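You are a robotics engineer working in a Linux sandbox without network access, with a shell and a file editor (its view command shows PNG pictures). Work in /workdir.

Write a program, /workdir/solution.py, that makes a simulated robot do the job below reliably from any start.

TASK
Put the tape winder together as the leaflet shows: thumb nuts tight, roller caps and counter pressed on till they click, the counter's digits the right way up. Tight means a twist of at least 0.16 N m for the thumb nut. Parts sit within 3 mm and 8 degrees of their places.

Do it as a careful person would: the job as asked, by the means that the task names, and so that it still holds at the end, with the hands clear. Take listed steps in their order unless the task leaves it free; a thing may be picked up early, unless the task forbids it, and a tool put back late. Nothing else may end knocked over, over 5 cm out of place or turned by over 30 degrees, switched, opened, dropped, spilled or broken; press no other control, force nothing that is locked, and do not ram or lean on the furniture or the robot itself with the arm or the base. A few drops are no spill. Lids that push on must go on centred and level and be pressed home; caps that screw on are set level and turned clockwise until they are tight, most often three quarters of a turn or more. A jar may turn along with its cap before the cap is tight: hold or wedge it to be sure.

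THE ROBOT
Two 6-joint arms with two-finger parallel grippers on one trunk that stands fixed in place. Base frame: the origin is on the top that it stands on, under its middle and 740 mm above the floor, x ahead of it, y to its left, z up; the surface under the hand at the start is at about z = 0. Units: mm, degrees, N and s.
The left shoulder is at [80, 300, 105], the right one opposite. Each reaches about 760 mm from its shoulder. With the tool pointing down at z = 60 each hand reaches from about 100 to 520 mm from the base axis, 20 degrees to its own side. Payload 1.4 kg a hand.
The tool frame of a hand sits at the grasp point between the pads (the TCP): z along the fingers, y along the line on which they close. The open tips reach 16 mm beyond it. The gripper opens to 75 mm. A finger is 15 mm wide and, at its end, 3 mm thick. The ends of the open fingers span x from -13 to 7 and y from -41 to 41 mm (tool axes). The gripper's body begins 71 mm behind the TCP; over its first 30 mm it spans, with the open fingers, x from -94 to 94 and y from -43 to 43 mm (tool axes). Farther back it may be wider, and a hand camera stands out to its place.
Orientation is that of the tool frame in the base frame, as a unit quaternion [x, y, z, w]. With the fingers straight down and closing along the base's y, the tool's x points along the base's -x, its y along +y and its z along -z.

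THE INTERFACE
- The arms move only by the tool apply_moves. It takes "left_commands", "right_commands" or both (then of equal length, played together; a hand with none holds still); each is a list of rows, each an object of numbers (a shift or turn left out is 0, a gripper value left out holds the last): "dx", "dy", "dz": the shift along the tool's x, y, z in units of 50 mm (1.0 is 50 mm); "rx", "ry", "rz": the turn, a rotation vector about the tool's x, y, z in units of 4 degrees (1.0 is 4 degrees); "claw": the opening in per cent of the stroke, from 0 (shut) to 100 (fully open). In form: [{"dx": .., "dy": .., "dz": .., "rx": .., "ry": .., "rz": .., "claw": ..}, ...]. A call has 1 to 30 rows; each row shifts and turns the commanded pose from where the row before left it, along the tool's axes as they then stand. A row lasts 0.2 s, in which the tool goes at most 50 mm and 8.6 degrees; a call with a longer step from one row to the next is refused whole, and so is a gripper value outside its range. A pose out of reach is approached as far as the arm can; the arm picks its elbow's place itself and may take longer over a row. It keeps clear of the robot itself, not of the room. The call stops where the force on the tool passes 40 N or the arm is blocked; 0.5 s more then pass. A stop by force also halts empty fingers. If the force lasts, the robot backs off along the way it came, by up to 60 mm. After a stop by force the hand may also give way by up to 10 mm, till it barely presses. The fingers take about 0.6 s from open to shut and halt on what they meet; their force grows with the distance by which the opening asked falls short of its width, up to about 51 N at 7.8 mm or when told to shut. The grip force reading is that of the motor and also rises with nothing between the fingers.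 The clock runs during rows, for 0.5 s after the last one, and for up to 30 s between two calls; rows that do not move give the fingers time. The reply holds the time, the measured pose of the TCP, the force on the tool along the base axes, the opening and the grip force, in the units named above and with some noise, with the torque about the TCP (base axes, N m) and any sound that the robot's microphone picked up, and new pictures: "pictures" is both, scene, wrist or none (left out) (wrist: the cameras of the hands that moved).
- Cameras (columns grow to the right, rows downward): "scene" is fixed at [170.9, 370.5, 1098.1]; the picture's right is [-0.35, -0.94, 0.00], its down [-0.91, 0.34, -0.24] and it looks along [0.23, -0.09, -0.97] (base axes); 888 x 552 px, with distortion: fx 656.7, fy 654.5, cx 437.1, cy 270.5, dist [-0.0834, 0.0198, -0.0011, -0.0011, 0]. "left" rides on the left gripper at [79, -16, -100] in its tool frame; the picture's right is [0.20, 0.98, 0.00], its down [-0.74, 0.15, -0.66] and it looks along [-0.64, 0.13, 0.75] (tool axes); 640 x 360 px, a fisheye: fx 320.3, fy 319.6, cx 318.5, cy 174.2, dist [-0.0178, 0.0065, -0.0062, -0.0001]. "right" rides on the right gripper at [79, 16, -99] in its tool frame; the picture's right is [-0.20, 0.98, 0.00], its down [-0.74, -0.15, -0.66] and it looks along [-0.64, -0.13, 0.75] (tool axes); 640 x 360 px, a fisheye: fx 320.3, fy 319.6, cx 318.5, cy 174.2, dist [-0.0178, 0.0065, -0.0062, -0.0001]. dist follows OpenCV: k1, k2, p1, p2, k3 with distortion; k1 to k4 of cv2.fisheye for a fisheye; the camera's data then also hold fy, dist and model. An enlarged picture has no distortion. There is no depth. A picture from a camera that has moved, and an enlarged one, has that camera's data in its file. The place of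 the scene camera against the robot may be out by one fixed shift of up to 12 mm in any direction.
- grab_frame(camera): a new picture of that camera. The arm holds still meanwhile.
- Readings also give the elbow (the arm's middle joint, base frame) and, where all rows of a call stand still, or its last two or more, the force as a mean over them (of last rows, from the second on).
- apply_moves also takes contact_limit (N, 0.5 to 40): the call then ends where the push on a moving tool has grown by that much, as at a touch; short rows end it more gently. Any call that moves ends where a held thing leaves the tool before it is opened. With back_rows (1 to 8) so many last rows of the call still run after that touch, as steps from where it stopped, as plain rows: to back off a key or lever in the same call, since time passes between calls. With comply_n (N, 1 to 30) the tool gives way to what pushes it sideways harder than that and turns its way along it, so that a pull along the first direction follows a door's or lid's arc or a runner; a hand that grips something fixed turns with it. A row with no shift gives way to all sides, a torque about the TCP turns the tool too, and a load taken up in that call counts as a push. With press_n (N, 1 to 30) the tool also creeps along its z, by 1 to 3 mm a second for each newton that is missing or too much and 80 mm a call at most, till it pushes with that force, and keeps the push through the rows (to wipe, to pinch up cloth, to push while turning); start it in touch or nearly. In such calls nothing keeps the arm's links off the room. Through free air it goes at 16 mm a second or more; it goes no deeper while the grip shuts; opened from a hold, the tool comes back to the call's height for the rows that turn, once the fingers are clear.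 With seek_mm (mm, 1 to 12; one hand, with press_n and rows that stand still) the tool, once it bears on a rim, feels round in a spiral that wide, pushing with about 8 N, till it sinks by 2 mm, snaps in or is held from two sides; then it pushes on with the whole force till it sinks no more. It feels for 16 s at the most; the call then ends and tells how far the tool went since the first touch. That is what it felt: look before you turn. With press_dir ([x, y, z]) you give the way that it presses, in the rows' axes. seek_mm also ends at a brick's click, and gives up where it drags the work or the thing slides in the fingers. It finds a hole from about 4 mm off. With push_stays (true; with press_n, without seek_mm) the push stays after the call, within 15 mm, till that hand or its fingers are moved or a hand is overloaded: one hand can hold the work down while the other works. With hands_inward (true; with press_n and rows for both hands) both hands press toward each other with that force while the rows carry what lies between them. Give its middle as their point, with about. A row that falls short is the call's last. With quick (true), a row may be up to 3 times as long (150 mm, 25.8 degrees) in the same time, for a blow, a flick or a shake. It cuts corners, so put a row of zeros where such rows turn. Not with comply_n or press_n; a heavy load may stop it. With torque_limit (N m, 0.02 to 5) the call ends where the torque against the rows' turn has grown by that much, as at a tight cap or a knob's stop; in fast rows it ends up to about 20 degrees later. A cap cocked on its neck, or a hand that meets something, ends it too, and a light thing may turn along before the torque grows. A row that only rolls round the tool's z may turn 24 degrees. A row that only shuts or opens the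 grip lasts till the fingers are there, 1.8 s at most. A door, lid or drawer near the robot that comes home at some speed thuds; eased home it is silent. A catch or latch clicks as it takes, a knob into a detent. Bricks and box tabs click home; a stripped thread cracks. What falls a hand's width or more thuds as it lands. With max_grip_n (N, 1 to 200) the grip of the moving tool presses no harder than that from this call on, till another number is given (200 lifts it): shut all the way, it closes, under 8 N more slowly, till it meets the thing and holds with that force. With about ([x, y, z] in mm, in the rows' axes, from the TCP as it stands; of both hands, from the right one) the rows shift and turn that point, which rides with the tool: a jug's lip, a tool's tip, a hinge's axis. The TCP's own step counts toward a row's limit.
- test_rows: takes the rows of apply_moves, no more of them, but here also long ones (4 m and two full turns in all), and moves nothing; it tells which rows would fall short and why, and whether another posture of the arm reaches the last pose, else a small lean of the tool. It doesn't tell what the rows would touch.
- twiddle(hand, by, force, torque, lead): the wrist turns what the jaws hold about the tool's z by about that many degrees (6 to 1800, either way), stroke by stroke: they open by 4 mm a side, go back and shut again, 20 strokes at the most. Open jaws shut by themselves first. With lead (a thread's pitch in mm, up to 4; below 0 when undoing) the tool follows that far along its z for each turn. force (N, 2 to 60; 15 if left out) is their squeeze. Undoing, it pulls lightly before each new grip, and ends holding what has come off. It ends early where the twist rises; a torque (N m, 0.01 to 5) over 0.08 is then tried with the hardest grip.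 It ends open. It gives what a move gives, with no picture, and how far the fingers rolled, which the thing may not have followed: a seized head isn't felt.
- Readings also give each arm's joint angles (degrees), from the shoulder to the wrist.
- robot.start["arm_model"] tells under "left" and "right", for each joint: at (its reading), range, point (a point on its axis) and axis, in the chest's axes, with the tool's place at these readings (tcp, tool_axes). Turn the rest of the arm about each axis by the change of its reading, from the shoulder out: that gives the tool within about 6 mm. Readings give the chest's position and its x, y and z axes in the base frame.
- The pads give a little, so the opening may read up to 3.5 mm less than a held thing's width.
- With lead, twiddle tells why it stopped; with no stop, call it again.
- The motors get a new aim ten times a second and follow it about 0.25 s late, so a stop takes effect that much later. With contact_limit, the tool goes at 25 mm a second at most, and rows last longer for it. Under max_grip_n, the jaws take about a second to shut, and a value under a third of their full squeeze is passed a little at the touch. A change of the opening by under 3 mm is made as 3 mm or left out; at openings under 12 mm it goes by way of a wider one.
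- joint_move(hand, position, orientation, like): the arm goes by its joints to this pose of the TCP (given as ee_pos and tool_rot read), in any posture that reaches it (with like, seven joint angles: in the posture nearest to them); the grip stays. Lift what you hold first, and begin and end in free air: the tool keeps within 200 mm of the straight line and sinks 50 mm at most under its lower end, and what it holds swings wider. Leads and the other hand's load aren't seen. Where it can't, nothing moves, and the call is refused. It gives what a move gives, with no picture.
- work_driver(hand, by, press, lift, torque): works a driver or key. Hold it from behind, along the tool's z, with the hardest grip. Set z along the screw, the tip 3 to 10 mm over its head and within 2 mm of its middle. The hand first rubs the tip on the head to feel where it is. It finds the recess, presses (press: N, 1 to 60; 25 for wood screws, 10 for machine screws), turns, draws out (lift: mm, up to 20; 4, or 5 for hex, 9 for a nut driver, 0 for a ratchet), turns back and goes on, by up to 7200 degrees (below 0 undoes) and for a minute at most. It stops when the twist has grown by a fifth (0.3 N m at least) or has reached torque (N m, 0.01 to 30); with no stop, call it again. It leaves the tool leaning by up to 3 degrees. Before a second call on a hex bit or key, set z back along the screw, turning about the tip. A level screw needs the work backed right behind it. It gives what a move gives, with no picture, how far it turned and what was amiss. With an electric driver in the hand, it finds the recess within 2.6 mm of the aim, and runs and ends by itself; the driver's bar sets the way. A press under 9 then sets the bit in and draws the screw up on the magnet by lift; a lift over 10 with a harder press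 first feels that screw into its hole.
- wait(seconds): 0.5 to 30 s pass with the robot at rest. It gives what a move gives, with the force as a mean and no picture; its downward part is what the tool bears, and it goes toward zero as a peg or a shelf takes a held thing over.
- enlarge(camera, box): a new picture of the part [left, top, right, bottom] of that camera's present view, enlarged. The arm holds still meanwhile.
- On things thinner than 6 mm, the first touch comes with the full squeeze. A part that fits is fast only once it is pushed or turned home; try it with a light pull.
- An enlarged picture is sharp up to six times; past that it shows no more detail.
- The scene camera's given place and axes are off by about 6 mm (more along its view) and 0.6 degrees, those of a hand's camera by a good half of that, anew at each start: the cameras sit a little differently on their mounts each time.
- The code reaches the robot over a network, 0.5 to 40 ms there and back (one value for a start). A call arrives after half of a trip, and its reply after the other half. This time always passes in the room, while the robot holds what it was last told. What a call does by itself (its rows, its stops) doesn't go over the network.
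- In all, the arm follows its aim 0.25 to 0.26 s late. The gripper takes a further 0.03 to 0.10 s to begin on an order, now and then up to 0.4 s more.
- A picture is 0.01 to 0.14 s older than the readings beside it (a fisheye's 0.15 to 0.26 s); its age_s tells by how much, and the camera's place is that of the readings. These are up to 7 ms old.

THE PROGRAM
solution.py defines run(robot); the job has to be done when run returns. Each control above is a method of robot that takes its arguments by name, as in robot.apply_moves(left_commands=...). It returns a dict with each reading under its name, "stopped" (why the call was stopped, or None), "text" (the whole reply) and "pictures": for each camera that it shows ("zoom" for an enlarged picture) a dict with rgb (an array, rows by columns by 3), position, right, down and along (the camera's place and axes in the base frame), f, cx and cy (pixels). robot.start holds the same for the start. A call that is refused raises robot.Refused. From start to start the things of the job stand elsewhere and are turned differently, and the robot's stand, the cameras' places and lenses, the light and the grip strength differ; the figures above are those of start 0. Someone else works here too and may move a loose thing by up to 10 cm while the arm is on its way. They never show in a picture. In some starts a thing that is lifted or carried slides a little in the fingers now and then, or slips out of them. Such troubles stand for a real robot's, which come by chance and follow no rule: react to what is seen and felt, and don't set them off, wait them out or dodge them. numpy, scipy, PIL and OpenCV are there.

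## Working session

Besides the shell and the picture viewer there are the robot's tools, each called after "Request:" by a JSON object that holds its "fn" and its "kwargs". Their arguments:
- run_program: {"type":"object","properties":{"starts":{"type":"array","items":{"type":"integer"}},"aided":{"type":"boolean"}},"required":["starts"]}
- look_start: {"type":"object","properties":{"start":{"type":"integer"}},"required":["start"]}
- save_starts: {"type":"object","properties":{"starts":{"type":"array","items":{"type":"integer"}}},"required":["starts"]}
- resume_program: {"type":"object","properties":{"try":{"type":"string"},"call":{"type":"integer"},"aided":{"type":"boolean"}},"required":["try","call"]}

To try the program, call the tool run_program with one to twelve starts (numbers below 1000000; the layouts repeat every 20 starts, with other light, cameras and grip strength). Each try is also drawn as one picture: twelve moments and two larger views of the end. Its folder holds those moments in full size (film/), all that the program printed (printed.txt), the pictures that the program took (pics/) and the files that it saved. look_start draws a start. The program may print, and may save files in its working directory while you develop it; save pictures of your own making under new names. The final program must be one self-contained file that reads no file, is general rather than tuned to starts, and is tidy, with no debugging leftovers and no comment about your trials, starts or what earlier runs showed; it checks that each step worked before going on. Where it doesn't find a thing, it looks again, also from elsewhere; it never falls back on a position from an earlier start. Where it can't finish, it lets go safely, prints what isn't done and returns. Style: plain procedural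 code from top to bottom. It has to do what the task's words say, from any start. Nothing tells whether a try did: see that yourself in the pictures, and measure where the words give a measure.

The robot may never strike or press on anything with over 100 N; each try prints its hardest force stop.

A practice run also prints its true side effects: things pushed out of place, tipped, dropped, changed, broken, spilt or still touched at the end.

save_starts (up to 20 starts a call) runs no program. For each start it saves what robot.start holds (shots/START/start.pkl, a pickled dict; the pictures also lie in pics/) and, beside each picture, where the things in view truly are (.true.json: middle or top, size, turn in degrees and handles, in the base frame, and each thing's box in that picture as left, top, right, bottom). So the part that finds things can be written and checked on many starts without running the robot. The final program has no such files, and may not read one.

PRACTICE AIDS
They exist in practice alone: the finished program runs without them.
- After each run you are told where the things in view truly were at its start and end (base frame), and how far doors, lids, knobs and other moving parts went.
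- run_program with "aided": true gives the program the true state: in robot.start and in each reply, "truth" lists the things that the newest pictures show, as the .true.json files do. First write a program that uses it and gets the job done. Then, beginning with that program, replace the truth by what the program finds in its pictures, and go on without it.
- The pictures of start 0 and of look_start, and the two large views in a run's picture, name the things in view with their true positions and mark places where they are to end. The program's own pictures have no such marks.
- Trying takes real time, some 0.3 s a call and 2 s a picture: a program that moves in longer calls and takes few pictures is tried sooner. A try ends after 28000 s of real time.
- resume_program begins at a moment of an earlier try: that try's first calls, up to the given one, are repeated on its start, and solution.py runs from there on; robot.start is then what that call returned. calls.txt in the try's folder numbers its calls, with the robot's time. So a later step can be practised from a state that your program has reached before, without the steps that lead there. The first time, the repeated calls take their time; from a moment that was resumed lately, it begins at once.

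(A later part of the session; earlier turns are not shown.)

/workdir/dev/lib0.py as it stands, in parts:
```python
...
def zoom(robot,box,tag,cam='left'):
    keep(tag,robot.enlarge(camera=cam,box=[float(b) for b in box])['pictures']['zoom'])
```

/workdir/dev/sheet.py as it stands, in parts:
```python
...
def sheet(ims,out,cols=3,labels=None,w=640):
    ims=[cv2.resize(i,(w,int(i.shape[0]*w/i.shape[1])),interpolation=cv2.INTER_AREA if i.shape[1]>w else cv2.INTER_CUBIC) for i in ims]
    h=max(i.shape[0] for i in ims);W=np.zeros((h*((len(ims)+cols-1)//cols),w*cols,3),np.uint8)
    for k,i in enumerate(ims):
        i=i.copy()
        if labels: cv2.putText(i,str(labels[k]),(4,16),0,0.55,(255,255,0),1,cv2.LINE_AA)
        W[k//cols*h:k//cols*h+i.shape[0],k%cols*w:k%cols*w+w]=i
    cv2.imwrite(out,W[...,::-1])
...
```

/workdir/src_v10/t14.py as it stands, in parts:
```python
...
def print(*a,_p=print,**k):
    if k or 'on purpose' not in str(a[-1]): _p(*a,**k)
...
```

View /workdir/pics/s.png

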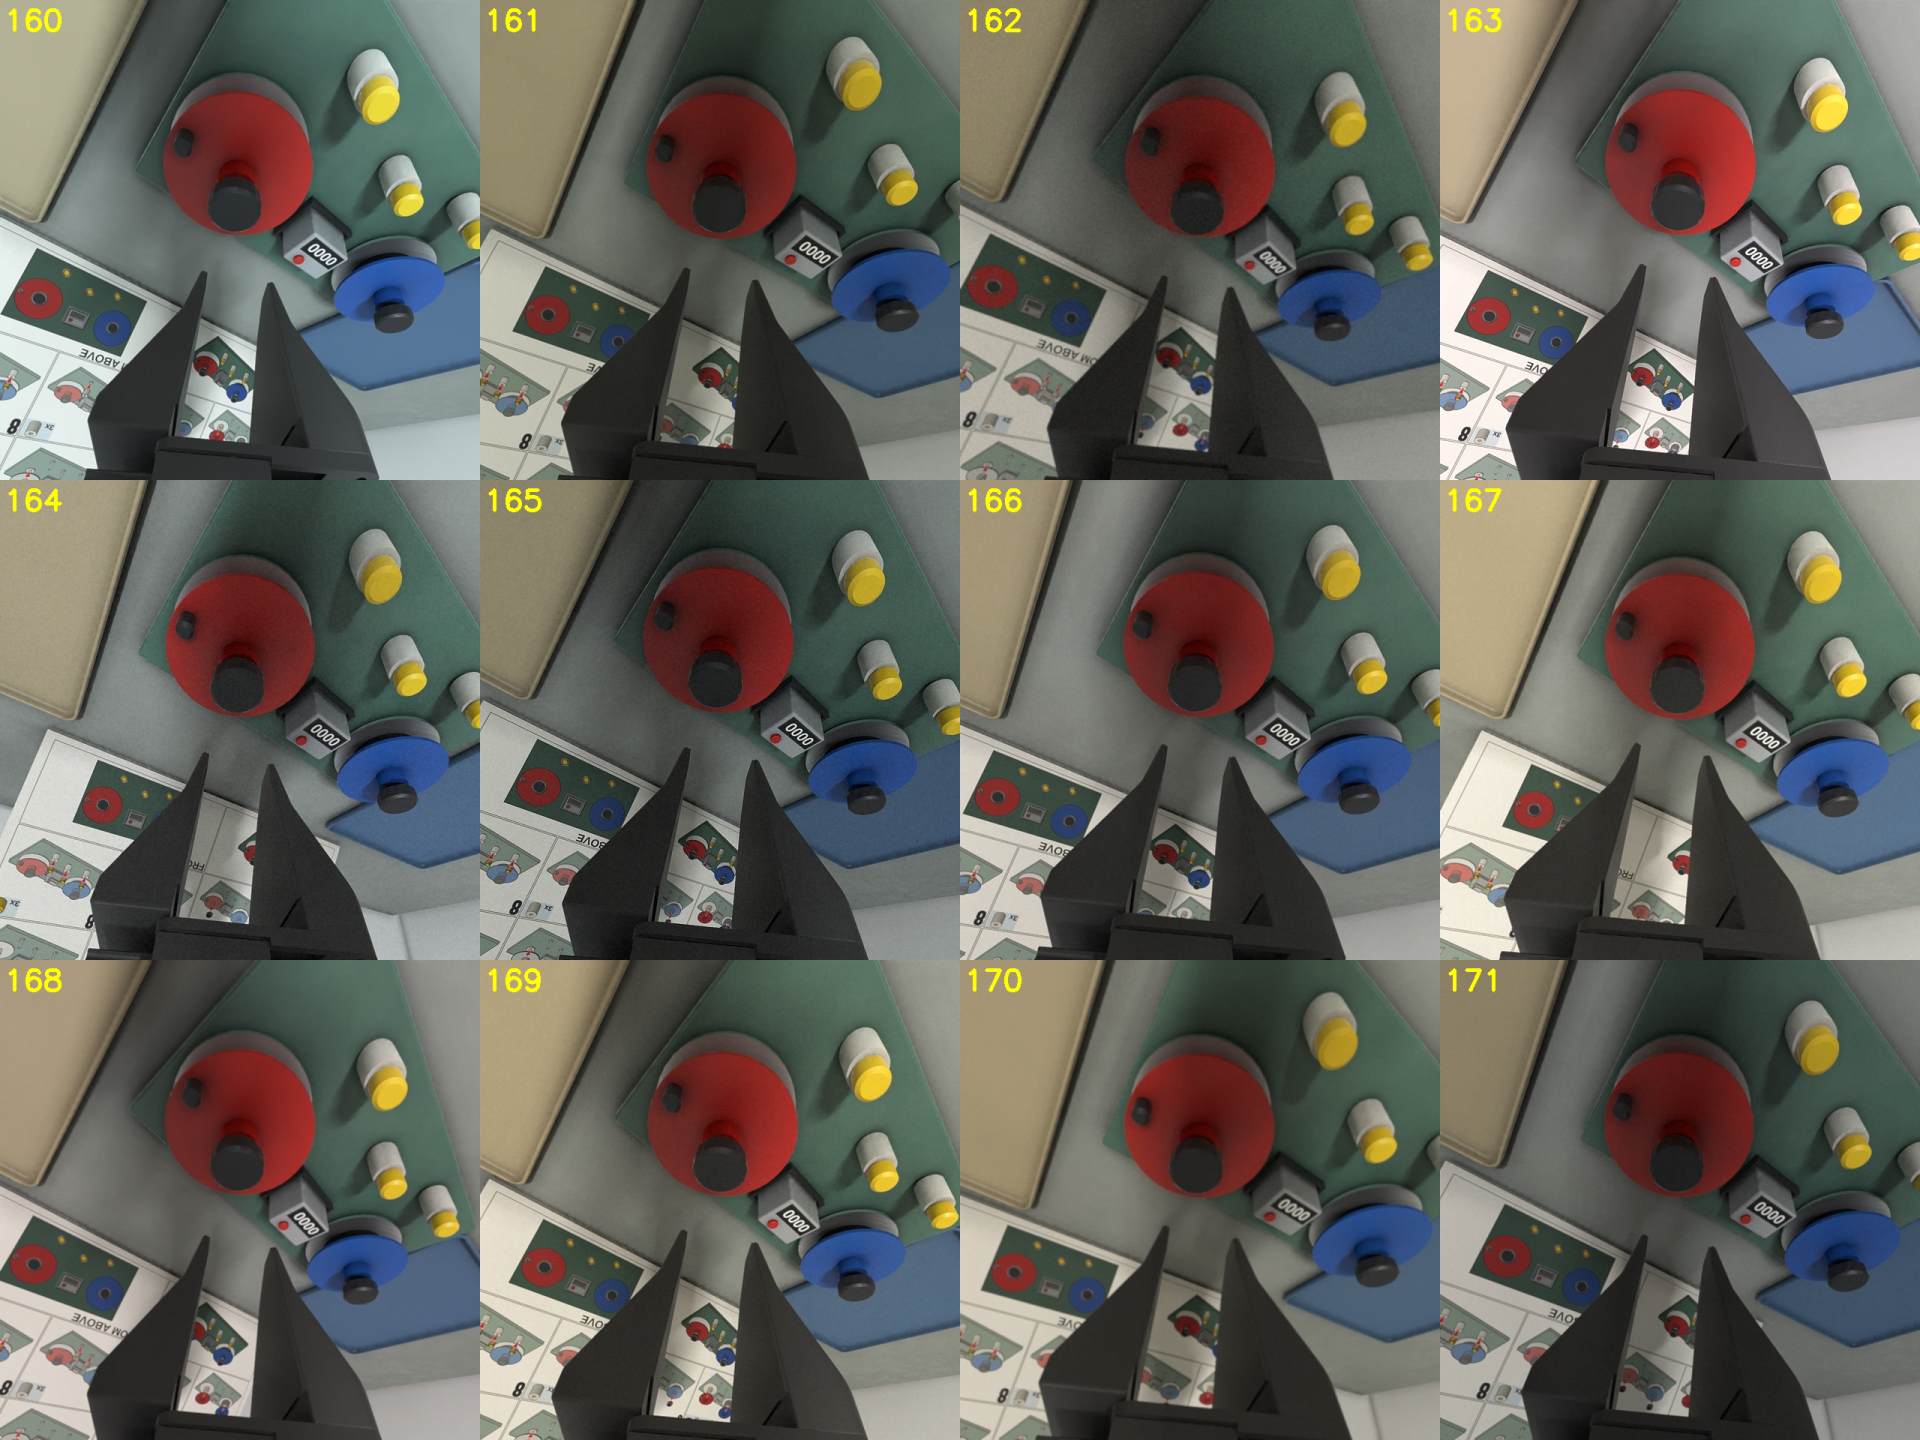

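Request:
{"fn": "run_program", "kwargs": {"starts": [172,173,174,175,176,177,178,179]}}

```text
start 172: the program ran to its end; ended at 1680 s after 866 calls; force stops 0; side effects: none; picture: runs/068_start172/film.png
truly, at the start (base frame, mm): winder base middle [430.0, 302.0, 34.0], turned -134.0 degrees; lower flange middle [778.0, 445.0, 14.0], turned -135.0 degrees; lower flange middle [693.0, 361.0, 14.0], turned -135.0 degrees; full roll middle [701.0, 539.0, 14.0], turned -135.0 degrees; upper flange middle [375.0, 42.0, 12.0], turned -135.0 degrees; empty core middle [647.0, 484.0, 14.0], turned -135.0 degrees; crank flange middle [290.0, -42.0, 12.0], turned -135.0 degrees; guide roller middle [331.0, 120.0, 16.0], turned -135.0 degrees; guide roller middle [293.0, 82.0, 16.0], turned -135.0 degrees; guide roller middle [255.0, 44.0, 16.0], turned -135.0 degrees; thumb nut middle [170.0, 47.0, 13.0], turned 135.0 degrees; thumb nut middle [214.0, 3.0, 13.0], turned 135.0 degrees; roller cap middle [287.0, 164.0, 11.0], turned 135.0 degrees; roller cap middle [249.0, 126.0, 11.0], turned 135.0 degrees; roller cap middle [211.0, 88.0, 11.0], turned 135.0 degrees; counter middle [595.0, 433.0, 23.0], turned -135.0 degrees
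truly, at the end (base frame, mm): winder base middle [430.0, 302.0, 34.0], turned -134.0 degrees; lower flange middle [383.0, 227.0, 28.0], turned -151.0 degrees; lower flange middle [504.0, 349.0, 28.0], turned -136.0 degrees; full roll middle [505.0, 349.0, 31.0], turned -145.0 degrees; upper flange middle [504.0, 350.0, 49.0], turned -90.0 degrees; empty core middle [383.0, 227.0, 31.0], turned -166.0 degrees; crank flange middle [384.0, 227.0, 49.0], turned -135.0 degrees; guide roller middle [344.0, 298.0, 30.0], turned -107.0 degrees; guide roller middle [431.0, 387.0, 30.0], turned -76.0 degrees; guide roller middle [401.0, 330.0, 30.0], turned -76.0 degrees; thumb nut middle [384.0, 227.0, 67.0], turned 158.0 degrees; thumb nut middle [504.0, 350.0, 67.0], turned -157.0 degrees; roller cap middle [345.0, 298.0, 50.0], turned 159.0 degrees; roller cap middle [431.0, 387.0, 50.0], turned -168.0 degrees; roller cap middle [401.0, 330.0, 50.0], turned -160.0 degrees; counter middle [451.0, 281.0, 33.0], turned -134.0 degrees
Trying again: the counter did not click
Trying again: the full roll was not where it had been
The tape winder is put together.

start 173: the program ran to its end; ended at 1499 s after 770 calls; force stops 0; side effects: none; picture: runs/068_start173/film.png
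truly, at the start (base frame, mm): winder base middle [418.0, 322.0, 34.0], turned -133.0 degrees; lower flange middle [742.0, 481.0, 14.0], turned -135.0 degrees; lower flange middle [658.0, 396.0, 14.0], turned -135.0 degrees; full roll middle [666.0, 574.0, 14.0], turned -135.0 degrees; upper flange middle [330.0, 75.0, 12.0], turned -138.0 degrees; empty core middle [612.0, 520.0, 14.0], turned -135.0 degrees; crank flange middle [241.0, -5.0, 12.0], turned -138.0 degrees; guide roller middle [291.0, 155.0, 16.0], turned -138.0 degrees; guide roller middle [250.0, 119.0, 16.0], turned -138.0 degrees; guide roller middle [210.0, 83.0, 16.0], turned -138.0 degrees; thumb nut middle [126.0, 90.0, 13.0], turned 132.0 degrees; thumb nut middle [167.0, 44.0, 13.0], turned 132.0 degrees; roller cap middle [249.0, 201.0, 11.0], turned 132.0 degrees; roller cap middle [209.0, 165.0, 11.0], turned 132.0 degrees; roller cap middle [169.0, 129.0, 11.0], turned 132.0 degrees; counter middle [560.0, 468.0, 23.0], turned -135.0 degrees
truly, at the end (base frame, mm): winder base middle [418.0, 322.0, 34.0], turned -133.0 degrees; lower flange middle [374.0, 246.0, 28.0], turned -144.0 degrees; lower flange middle [491.0, 372.0, 28.0], turned -148.0 degrees; full roll middle [492.0, 372.0, 31.0], turned 161.0 degrees; upper flange middle [491.0, 372.0, 49.0], turned -91.0 degrees; empty core middle [373.0, 246.0, 31.0], turned -176.0 degrees; crank flange middle [374.0, 246.0, 49.0], turned -133.0 degrees; guide roller middle [333.0, 316.0, 30.0], turned -163.0 degrees; guide roller middle [417.0, 407.0, 30.0], turned -78.0 degrees; guide roller middle [388.0, 349.0, 30.0], turned -76.0 degrees; thumb nut middle [374.0, 245.0, 67.0], turned 162.0 degrees; thumb nut middle [491.0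, 372.0, 67.0], turned -154.0 degrees; roller cap middle [333.0, 316.0, 50.0], turned 174.0 degrees; roller cap middle [417.0, 407.0, 50.0], turned 173.0 degrees; roller cap middle [388.0, 349.0, 50.0], turned 175.0 degrees; counter middle [440.0, 302.0, 33.0], turned -133.0 degrees
The tape winder is put together.

start 174: the program ran to its end; ended at 1909 s after 927 calls; force stops 0; side effects: none; picture: runs/068_start174/film.png
truly, at the start (base frame, mm): winder base middle [443.0, 295.0, 34.0], turned -128.0 degrees; lower flange middle [778.0, 445.0, 14.0], turned -135.0 degrees; lower flange middle [693.0, 361.0, 14.0], turned -135.0 degrees; full roll middle [701.0, 539.0, 14.0], turned -135.0 degrees; upper flange middle [375.0, 42.0, 12.0], turned -135.0 degrees; empty core middle [647.0, 484.0, 14.0], turned -135.0 degrees; crank flange middle [290.0, -42.0, 12.0], turned -135.0 degrees; guide roller middle [331.0, 120.0, 16.0], turned -135.0 degrees; guide roller middle [293.0, 82.0, 16.0], turned -135.0 degrees; guide roller middle [255.0, 44.0, 16.0], turned -135.0 degrees; thumb nut middle [170.0, 47.0, 13.0], turned 135.0 degrees; thumb nut middle [214.0, 3.0, 13.0], turned 135.0 degrees; roller cap middle [287.0, 164.0, 11.0], turned 135.0 degrees; roller cap middle [249.0, 126.0, 11.0], turned 135.0 degrees; roller cap middle [211.0, 88.0, 11.0], turned 135.0 degrees; counter middle [595.0, 433.0, 23.0], turned -135.0 degrees
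truly, at the end (base frame, mm): winder base middle [443.0, 295.0, 34.0], turned -128.0 degrees; lower flange middle [406.0, 215.0, 28.0], turned -145.0 degrees; lower flange middle [512.0, 351.0, 28.0], turned -130.0 degrees; full roll middle [511.0, 350.0, 31.0], turned -134.0 degrees; upper flange middle [512.0, 351.0, 49.0], turned -94.0 degrees; empty core middle [406.0, 215.0, 31.0], turned -137.0 degrees; crank flange middle [406.0, 215.0, 49.0], turned -130.0 degrees; guide roller middle [359.0, 283.0, 30.0], turned -110.0 degrees; guide roller middle [436.0, 380.0, 30.0], turned -79.0 degrees; guide roller middle [411.0, 320.0, 30.0], turned -75.0 degrees; thumb nut middle [406.0, 216.0, 67.0], turned 151.0 degrees; thumb nut middle [512.0, 351.0, 67.0], turned -161.0 degrees; roller cap middle [359.0, 283.0, 50.0], turned 164.0 degrees; roller cap middle [436.0, 380.0, 50.0], turned -172.0 degrees; roller cap middle [412.0, 320.0, 50.0], turned -166.0 degrees; counter middle [467.0, 277.0, 33.0], turned -128.0 degrees
Trying again: the full roll was not where it had been
The tape winder is put together.

start 175: the program ran to its end; ended at 1705 s after 879 calls; force stops 0; side effects: none; picture: runs/068_start175/film.png
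truly, at the start (base frame, mm): winder base middle [435.0, 291.0, 34.0], turned -133.0 degrees; lower flange middle [778.0, 445.0, 14.0], turned -135.0 degrees; lower flange middle [693.0, 361.0, 14.0], turned -135.0 degrees; full roll middle [701.0, 539.0, 14.0], turned -135.0 degrees; upper flange middle [375.0, 42.0, 12.0], turned -135.0 degrees; empty core middle [647.0, 484.0, 14.0], turned -135.0 degrees; crank flange middle [290.0, -42.0, 12.0], turned -135.0 degrees; guide roller middle [331.0, 120.0, 16.0], turned -135.0 degrees; guide roller middle [293.0, 82.0, 16.0], turned -135.0 degrees; guide roller middle [255.0, 44.0, 16.0], turned -135.0 degrees; thumb nut middle [170.0, 47.0, 13.0], turned 135.0 degrees; thumb nut middle [214.0, 3.0, 13.0], turned 135.0 degrees; roller cap middle [287.0, 164.0, 11.0], turned 135.0 degrees; roller cap middle [249.0, 126.0, 11.0], turned 135.0 degrees; roller cap middle [211.0, 88.0, 11.0], turned 135.0 degrees; counter middle [595.0, 433.0, 23.0], turned -135.0 degrees
truly, at the end (base frame, mm): winder base middle [435.0, 291.0, 34.0], turned -133.0 degrees; lower flange middle [391.0, 215.0, 28.0], turned -145.0 degrees; lower flange middle [508.0, 341.0, 28.0], turned -134.0 degrees; full roll middle [508.0, 340.0, 31.0], turned -116.0 degrees; upper flange middle [508.0, 341.0, 49.0], turned -89.0 degrees; empty core middle [391.0, 215.0, 31.0], turned -156.0 degrees; crank flange middle [391.0, 215.0, 49.0], turned -133.0 degrees; guide roller middle [350.0, 285.0, 30.0], turned -105.0 degrees; guide roller middle [434.0, 376.0, 30.0], turned -84.0 degrees; guide roller middle [406.0, 319.0, 30.0], turned -74.0 degrees; thumb nut middle [392.0, 215.0, 67.0], turned 149.0 degrees; thumb nut middle [508.0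, 341.0, 67.0], turned -156.0 degrees; roller cap middle [351.0, 285.0, 50.0], turned 163.0 degrees; roller cap middle [435.0, 376.0, 50.0], turned -176.0 degrees; roller cap middle [406.0, 319.0, 50.0], turned -161.0 degrees; counter middle [457.0, 271.0, 33.0], turned -133.0 degrees
The tape winder is put together.

start 176: the program ran to its end; ended at 1744 s after 891 calls; force stops 0; side effects: none; picture: runs/068_start176/film.png
truly, at the start (base frame, mm): winder base middle [438.0, 285.0, 34.0], turned -135.0 degrees; lower flange middle [778.0, 445.0, 14.0], turned -135.0 degrees; lower flange middle [693.0, 361.0, 14.0], turned -135.0 degrees; full roll middle [701.0, 539.0, 14.0], turned -135.0 degrees; upper flange middle [375.0, 42.0, 12.0], turned -135.0 degrees; empty core middle [647.0, 484.0, 14.0], turned -135.0 degrees; crank flange middle [290.0, -42.0, 12.0], turned -135.0 degrees; guide roller middle [331.0, 120.0, 16.0], turned -135.0 degrees; guide roller middle [293.0, 82.0, 16.0], turned -135.0 degrees; guide roller middle [255.0, 44.0, 16.0], turned -135.0 degrees; thumb nut middle [170.0, 47.0, 13.0], turned 135.0 degrees; thumb nut middle [214.0, 3.0, 13.0], turned 135.0 degrees; roller cap middle [287.0, 164.0, 11.0], turned 135.0 degrees; roller cap middle [249.0, 126.0, 11.0], turned 135.0 degrees; roller cap middle [211.0, 88.0, 11.0], turned 135.0 degrees; counter middle [595.0, 433.0, 23.0], turned -135.0 degrees
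truly, at the end (base frame, mm): winder base middle [438.0, 285.0, 34.0], turned -135.0 degrees; lower flange middle [391.0, 209.0, 28.0], turned -151.0 degrees; lower flange middle [512.0, 332.0, 28.0], turned -136.0 degrees; full roll middle [512.0, 332.0, 31.0], turned -138.0 degrees; upper flange middle [513.0, 332.0, 49.0], turned -93.0 degrees; empty core middle [391.0, 209.0, 31.0], turned 114.0 degrees; crank flange middle [392.0, 210.0, 49.0], turned -135.0 degrees; guide roller middle [353.0, 281.0, 30.0], turned -176.0 degrees; guide roller middle [440.0, 369.0, 30.0], turned -77.0 degrees; guide roller middle [409.0, 313.0, 30.0], turned -77.0 degrees; thumb nut middle [392.0, 209.0, 67.0], turned 154.0 degrees; thumb nut middle [512.0, 332.0, 67.0], turned -159.0 degrees; roller cap middle [353.0, 281.0, 50.0], turned 161.0 degrees; roller cap middle [440.0, 369.0, 50.0], turned 175.0 degrees; roller cap middle [409.0, 313.0, 50.0], turned -162.0 degrees; counter middle [459.0, 264.0, 33.0], turned -134.0 degrees
The tape winder is put together.

start 177: the program ran to its end; ended at 1649 s after 859 calls; force stops 0; side effects: none; picture: runs/068_start177/film.png
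truly, at the start (base frame, mm): winder base middle [442.0, 289.0, 34.0], turned -131.0 degrees; lower flange middle [778.0, 445.0, 14.0], turned -135.0 degrees; lower flange middle [693.0, 361.0, 14.0], turned -135.0 degrees; full roll middle [701.0, 539.0, 14.0], turned -135.0 degrees; upper flange middle [363.0, 41.0, 12.0], turned -140.0 degrees; empty core middle [647.0, 484.0, 14.0], turned -135.0 degrees; crank flange middle [272.0, -37.0, 12.0], turned -140.0 degrees; guide roller middle [326.0, 122.0, 16.0], turned -140.0 degrees; guide roller middle [285.0, 87.0, 16.0], turned -140.0 degrees; guide roller middle [244.0, 52.0, 16.0], turned -140.0 degrees; thumb nut middle [159.0, 61.0, 13.0], turned 130.0 degrees; thumb nut middle [200.0, 14.0, 13.0], turned 130.0 degrees; roller cap middle [286.0, 169.0, 11.0], turned 130.0 degrees; roller cap middle [245.0, 134.0, 11.0], turned 130.0 degrees; roller cap middle [203.0, 99.0, 11.0], turned 130.0 degrees; counter middle [595.0, 433.0, 23.0], turned -135.0 degrees
truly, at the end (base frame, mm): winder base middle [442.0, 289.0, 34.0], turned -131.0 degrees; lower flange middle [400.0, 211.0, 28.0], turned -156.0 degrees; lower flange middle [514.0, 340.0, 28.0], turned -136.0 degrees; full roll middle [513.0, 340.0, 31.0], turned -151.0 degrees; upper flange middle [514.0, 340.0, 49.0], turned -109.0 degrees; empty core middle [400.0, 211.0, 31.0], turned -122.0 degrees; crank flange middle [400.0, 210.0, 49.0], turned -131.0 degrees; guide roller middle [357.0, 280.0, 30.0], turned -158.0 degrees; guide roller middle [412.0, 315.0, 30.0], turned -100.0 degrees; guide roller middle [439.0, 374.0, 30.0], turned -76.0 degrees; thumb nut middle [401.0, 211.0, 67.0], turned 177.0 degrees; thumb nut middle [514.0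, 340.0, 67.0], turned -157.0 degrees; roller cap middle [358.0, 280.0, 50.0], turned 119.0 degrees; roller cap middle [412.0, 315.0, 50.0], turned 176.0 degrees; roller cap middle [439.0, 374.0, 50.0], turned -166.0 degrees; counter middle [465.0, 269.0, 33.0], turned -131.0 degrees
Trying again: the empty core was not where it had been
The tape winder is put together.

start 178: the program ran to its end; ended at 1603 s after 805 calls; force stops 0; side effects: none; picture: runs/068_start178/film.png
truly, at the start (base frame, mm): winder base middle [390.0, 282.0, 34.0], turned -137.0 degrees; lower flange middle [707.0, 445.0, 14.0], turned -135.0 degrees; lower flange middle [622.0, 361.0, 14.0], turned -135.0 degrees; full roll middle [631.0, 539.0, 14.0], turned -135.0 degrees; upper flange middle [304.0, 42.0, 12.0], turned -135.0 degrees; empty core middle [576.0, 484.0, 14.0], turned -135.0 degrees; crank flange middle [219.0, -42.0, 12.0], turned -135.0 degrees; guide roller middle [260.0, 120.0, 16.0], turned -135.0 degrees; guide roller middle [222.0, 82.0, 16.0], turned -135.0 degrees; guide roller middle [184.0, 44.0, 16.0], turned -135.0 degrees; thumb nut middle [99.0, 47.0, 13.0], turned 135.0 degrees; thumb nut middle [143.0, 3.0, 13.0], turned 135.0 degrees; roller cap middle [216.0, 164.0, 11.0], turned 135.0 degrees; roller cap middle [178.0, 126.0, 11.0], turned 135.0 degrees; roller cap middle [140.0, 88.0, 11.0], turned 135.0 degrees; counter middle [525.0, 433.0, 23.0], turned -135.0 degrees
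truly, at the end (base frame, mm): winder base middle [390.0, 282.0, 34.0], turned -137.0 degrees; lower flange middle [341.0, 208.0, 28.0], turned -153.0 degrees; lower flange middle [467.0, 326.0, 28.0], turned -149.0 degrees; full roll middle [466.0, 326.0, 31.0], turned 153.0 degrees; upper flange middle [467.0, 325.0, 49.0], turned -81.0 degrees; empty core middle [341.0, 208.0, 31.0], turned 172.0 degrees; crank flange middle [341.0, 208.0, 49.0], turned -136.0 degrees; guide roller middle [396.0, 366.0, 30.0], turned -81.0 degrees; guide roller middle [363.0, 311.0, 30.0], turned -76.0 degrees; guide roller middle [305.0, 282.0, 30.0], turned -68.0 degrees; thumb nut middle [341.0, 208.0, 67.0], turned -139.0 degrees; thumb nut middle [467.0, 326.0, 67.0], turned -115.0 degrees; roller cap middle [396.0, 366.0, 50.0], turned 178.0 degrees; roller cap middle [363.0, 311.0, 50.0], turned -162.0 degrees; roller cap middle [306.0, 282.0, 50.0], turned -152.0 degrees; counter middle [411.0, 260.0, 33.0], turned -137.0 degrees
Trying again: the lower flange was not where it had been
The tape winder is put together.

start 179: the program ran to its end; ended at 1598 s after 792 calls; force stops 0; side effects: none; picture: runs/068_start179/film.png
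truly, at the start (base frame, mm): winder base middle [392.0, 275.0, 34.0], turned -136.0 degrees; lower flange middle [707.0, 445.0, 14.0], turned -135.0 degrees; lower flange middle [622.0, 361.0, 14.0], turned -135.0 degrees; full roll middle [631.0, 539.0, 14.0], turned -135.0 degrees; upper flange middle [304.0, 42.0, 12.0], turned -135.0 degrees; empty core middle [576.0, 484.0, 14.0], turned -135.0 degrees; crank flange middle [219.0, -42.0, 12.0], turned -135.0 degrees; guide roller middle [260.0, 120.0, 16.0], turned -135.0 degrees; guide roller middle [222.0, 82.0, 16.0], turned -135.0 degrees; guide roller middle [184.0, 44.0, 16.0], turned -135.0 degrees; thumb nut middle [99.0, 47.0, 13.0], turned 135.0 degrees; thumb nut middle [143.0, 3.0, 13.0], turned 135.0 degrees; roller cap middle [216.0, 164.0, 11.0], turned 135.0 degrees; roller cap middle [178.0, 126.0, 11.0], turned 135.0 degrees; roller cap middle [140.0, 88.0, 11.0], turned 135.0 degrees; counter middle [525.0, 433.0, 23.0], turned -135.0 degrees
truly, at the end (base frame, mm): winder base middle [392.0, 275.0, 34.0], turned -136.0 degrees; lower flange middle [344.0, 201.0, 28.0], turned -152.0 degrees; lower flange middle [468.0, 321.0, 28.0], turned -116.0 degrees; full roll middle [468.0, 321.0, 31.0], turned -137.0 degrees; upper flange middle [468.0, 320.0, 49.0], turned -89.0 degrees; empty core middle [344.0, 201.0, 31.0], turned 92.0 degrees; crank flange middle [344.0, 201.0, 49.0], turned -135.0 degrees; guide roller middle [396.0, 360.0, 30.0], turned -79.0 degrees; guide roller middle [364.0, 304.0, 30.0], turned -76.0 degrees; guide roller middle [307.0, 273.0, 30.0], turned -77.0 degrees; thumb nut middle [345.0, 201.0, 67.0], turned -169.0 degrees; thumb nut middle [468.0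, 321.0, 67.0], turned -125.0 degrees; roller cap middle [396.0, 360.0, 50.0], turned -170.0 degrees; roller cap middle [364.0, 304.0, 50.0], turned -164.0 degrees; roller cap middle [307.0, 273.0, 50.0], turned -171.0 degrees; counter middle [413.0, 254.0, 33.0], turned -135.0 degrees
The tape winder is put together.
```

```bash
cd /workdir; cmp solution.py runs/068_start179/solution.py && cmp solution.py runs/067_start160/solution.py && echo same; cat runs/06[78]_start*/printed.txt | sort | uniq -c; python3 - <<'E'
import sys,glob,os,cv2;sys.path.insert(0,'/workdir/dev');from sheet import sheet
ims=[]
for s in range(172,180):
    d='/workdir/runs/068_start%d'%s
    fs=sorted(glob.glob(d+'/pics/*zoom.png'),key=lambda f:int(os.path.basename(f).split('_')[0]))
    im=cv2.imread(fs[-1])[...,::-1].copy();cv2.putText(im,str(s),(5,40),0,1.3,(255,255,0),3);ims.append(im)
sheet(ims,'/workdir/pics/a.png',4,None,420)
d='/workdir/runs/067_start162'
calls=[(int(l.split()[0]),float(l.split()[1])) for l in open(d+'/calls.txt') if 'enlarge' in l]
fs=sorted(glob.glob(d+'/pics/*zoom.png'),key=lambda f:int(os.path.basename(f).split('_')[0]))
calls=calls[len(calls)-len(fs):]
ims=[]
for (c,t),f in zip(calls,fs):
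    if 200<t<620:
        im=cv2.imread(f)[...,::-1].copy();cv2.putText(im,'%d'%t,(5,70),0,2.6,(255,255,0),6);ims.append(im)
print(len(ims))
sheet(ims[:84],'/workdir/pics/b.png',12,None,160)
E
```

```text
same
     20 The tape winder is put together.
      1 Trying again: a place is out of reach
      1 Trying again: stopped in row 7 (left hand): the held thing left the tool; the commanded pose is now the measured one
      2 Trying again: the counter did not click
      2 Trying again: the counter was not where it had been
      2 Trying again: the empty core was not where it had been
      3 Trying again: the full roll was not where it had been
      1 Trying again: the lower flange cannot be put on as it lies in the fingers
      2 Trying again: the lower flange was not where it had been
      1 Trying again: the upper flange was not where it had been
84
```

View /workdir/pics/a.png

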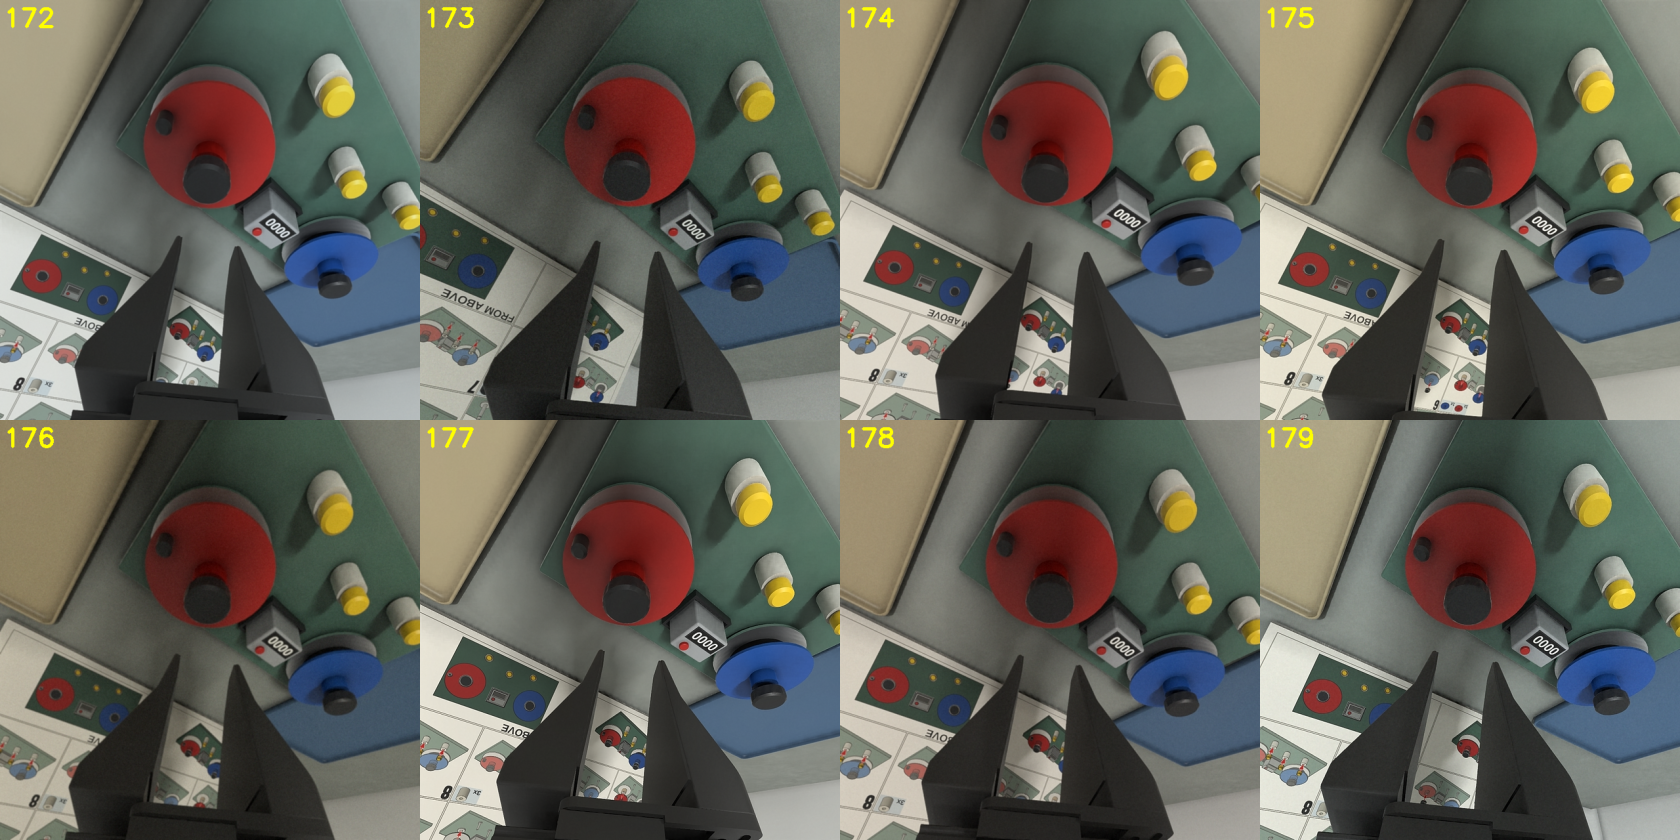

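View /workdir/pics/b.png

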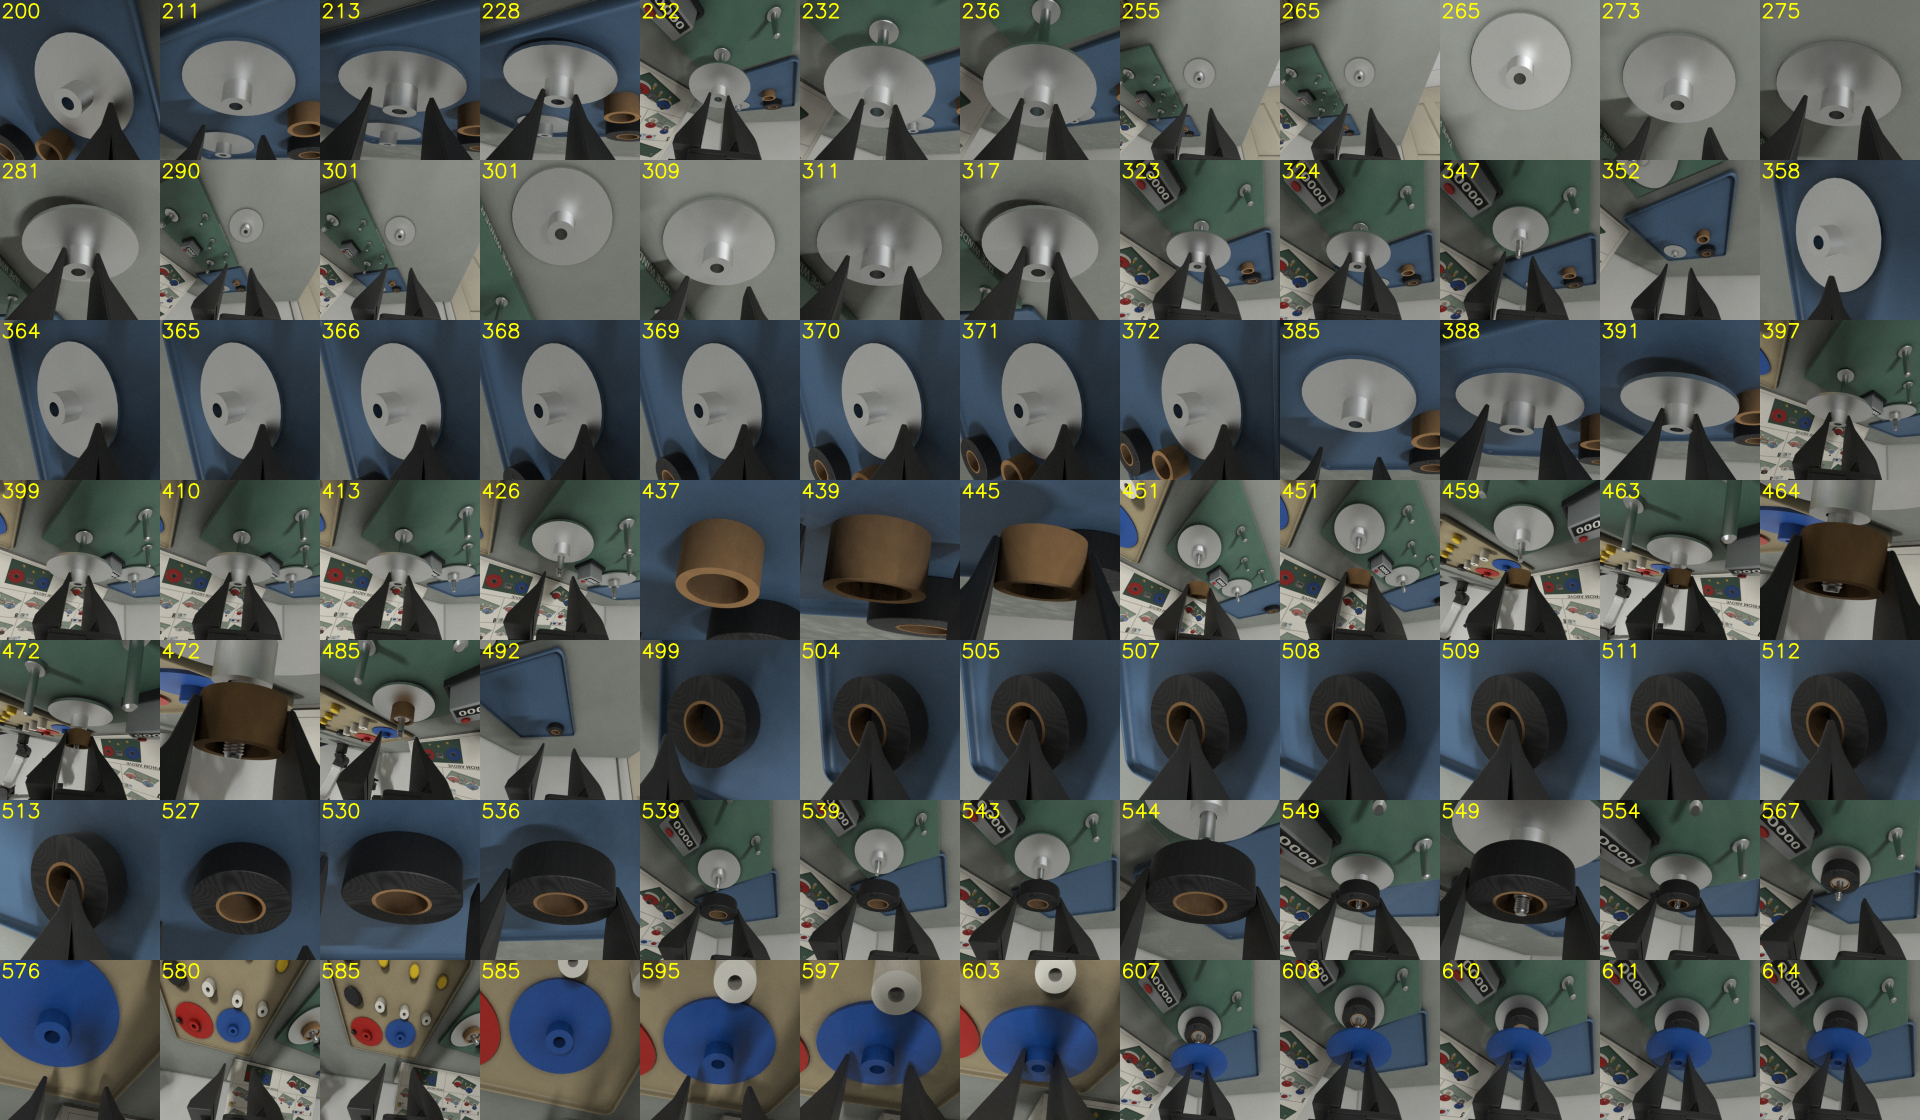

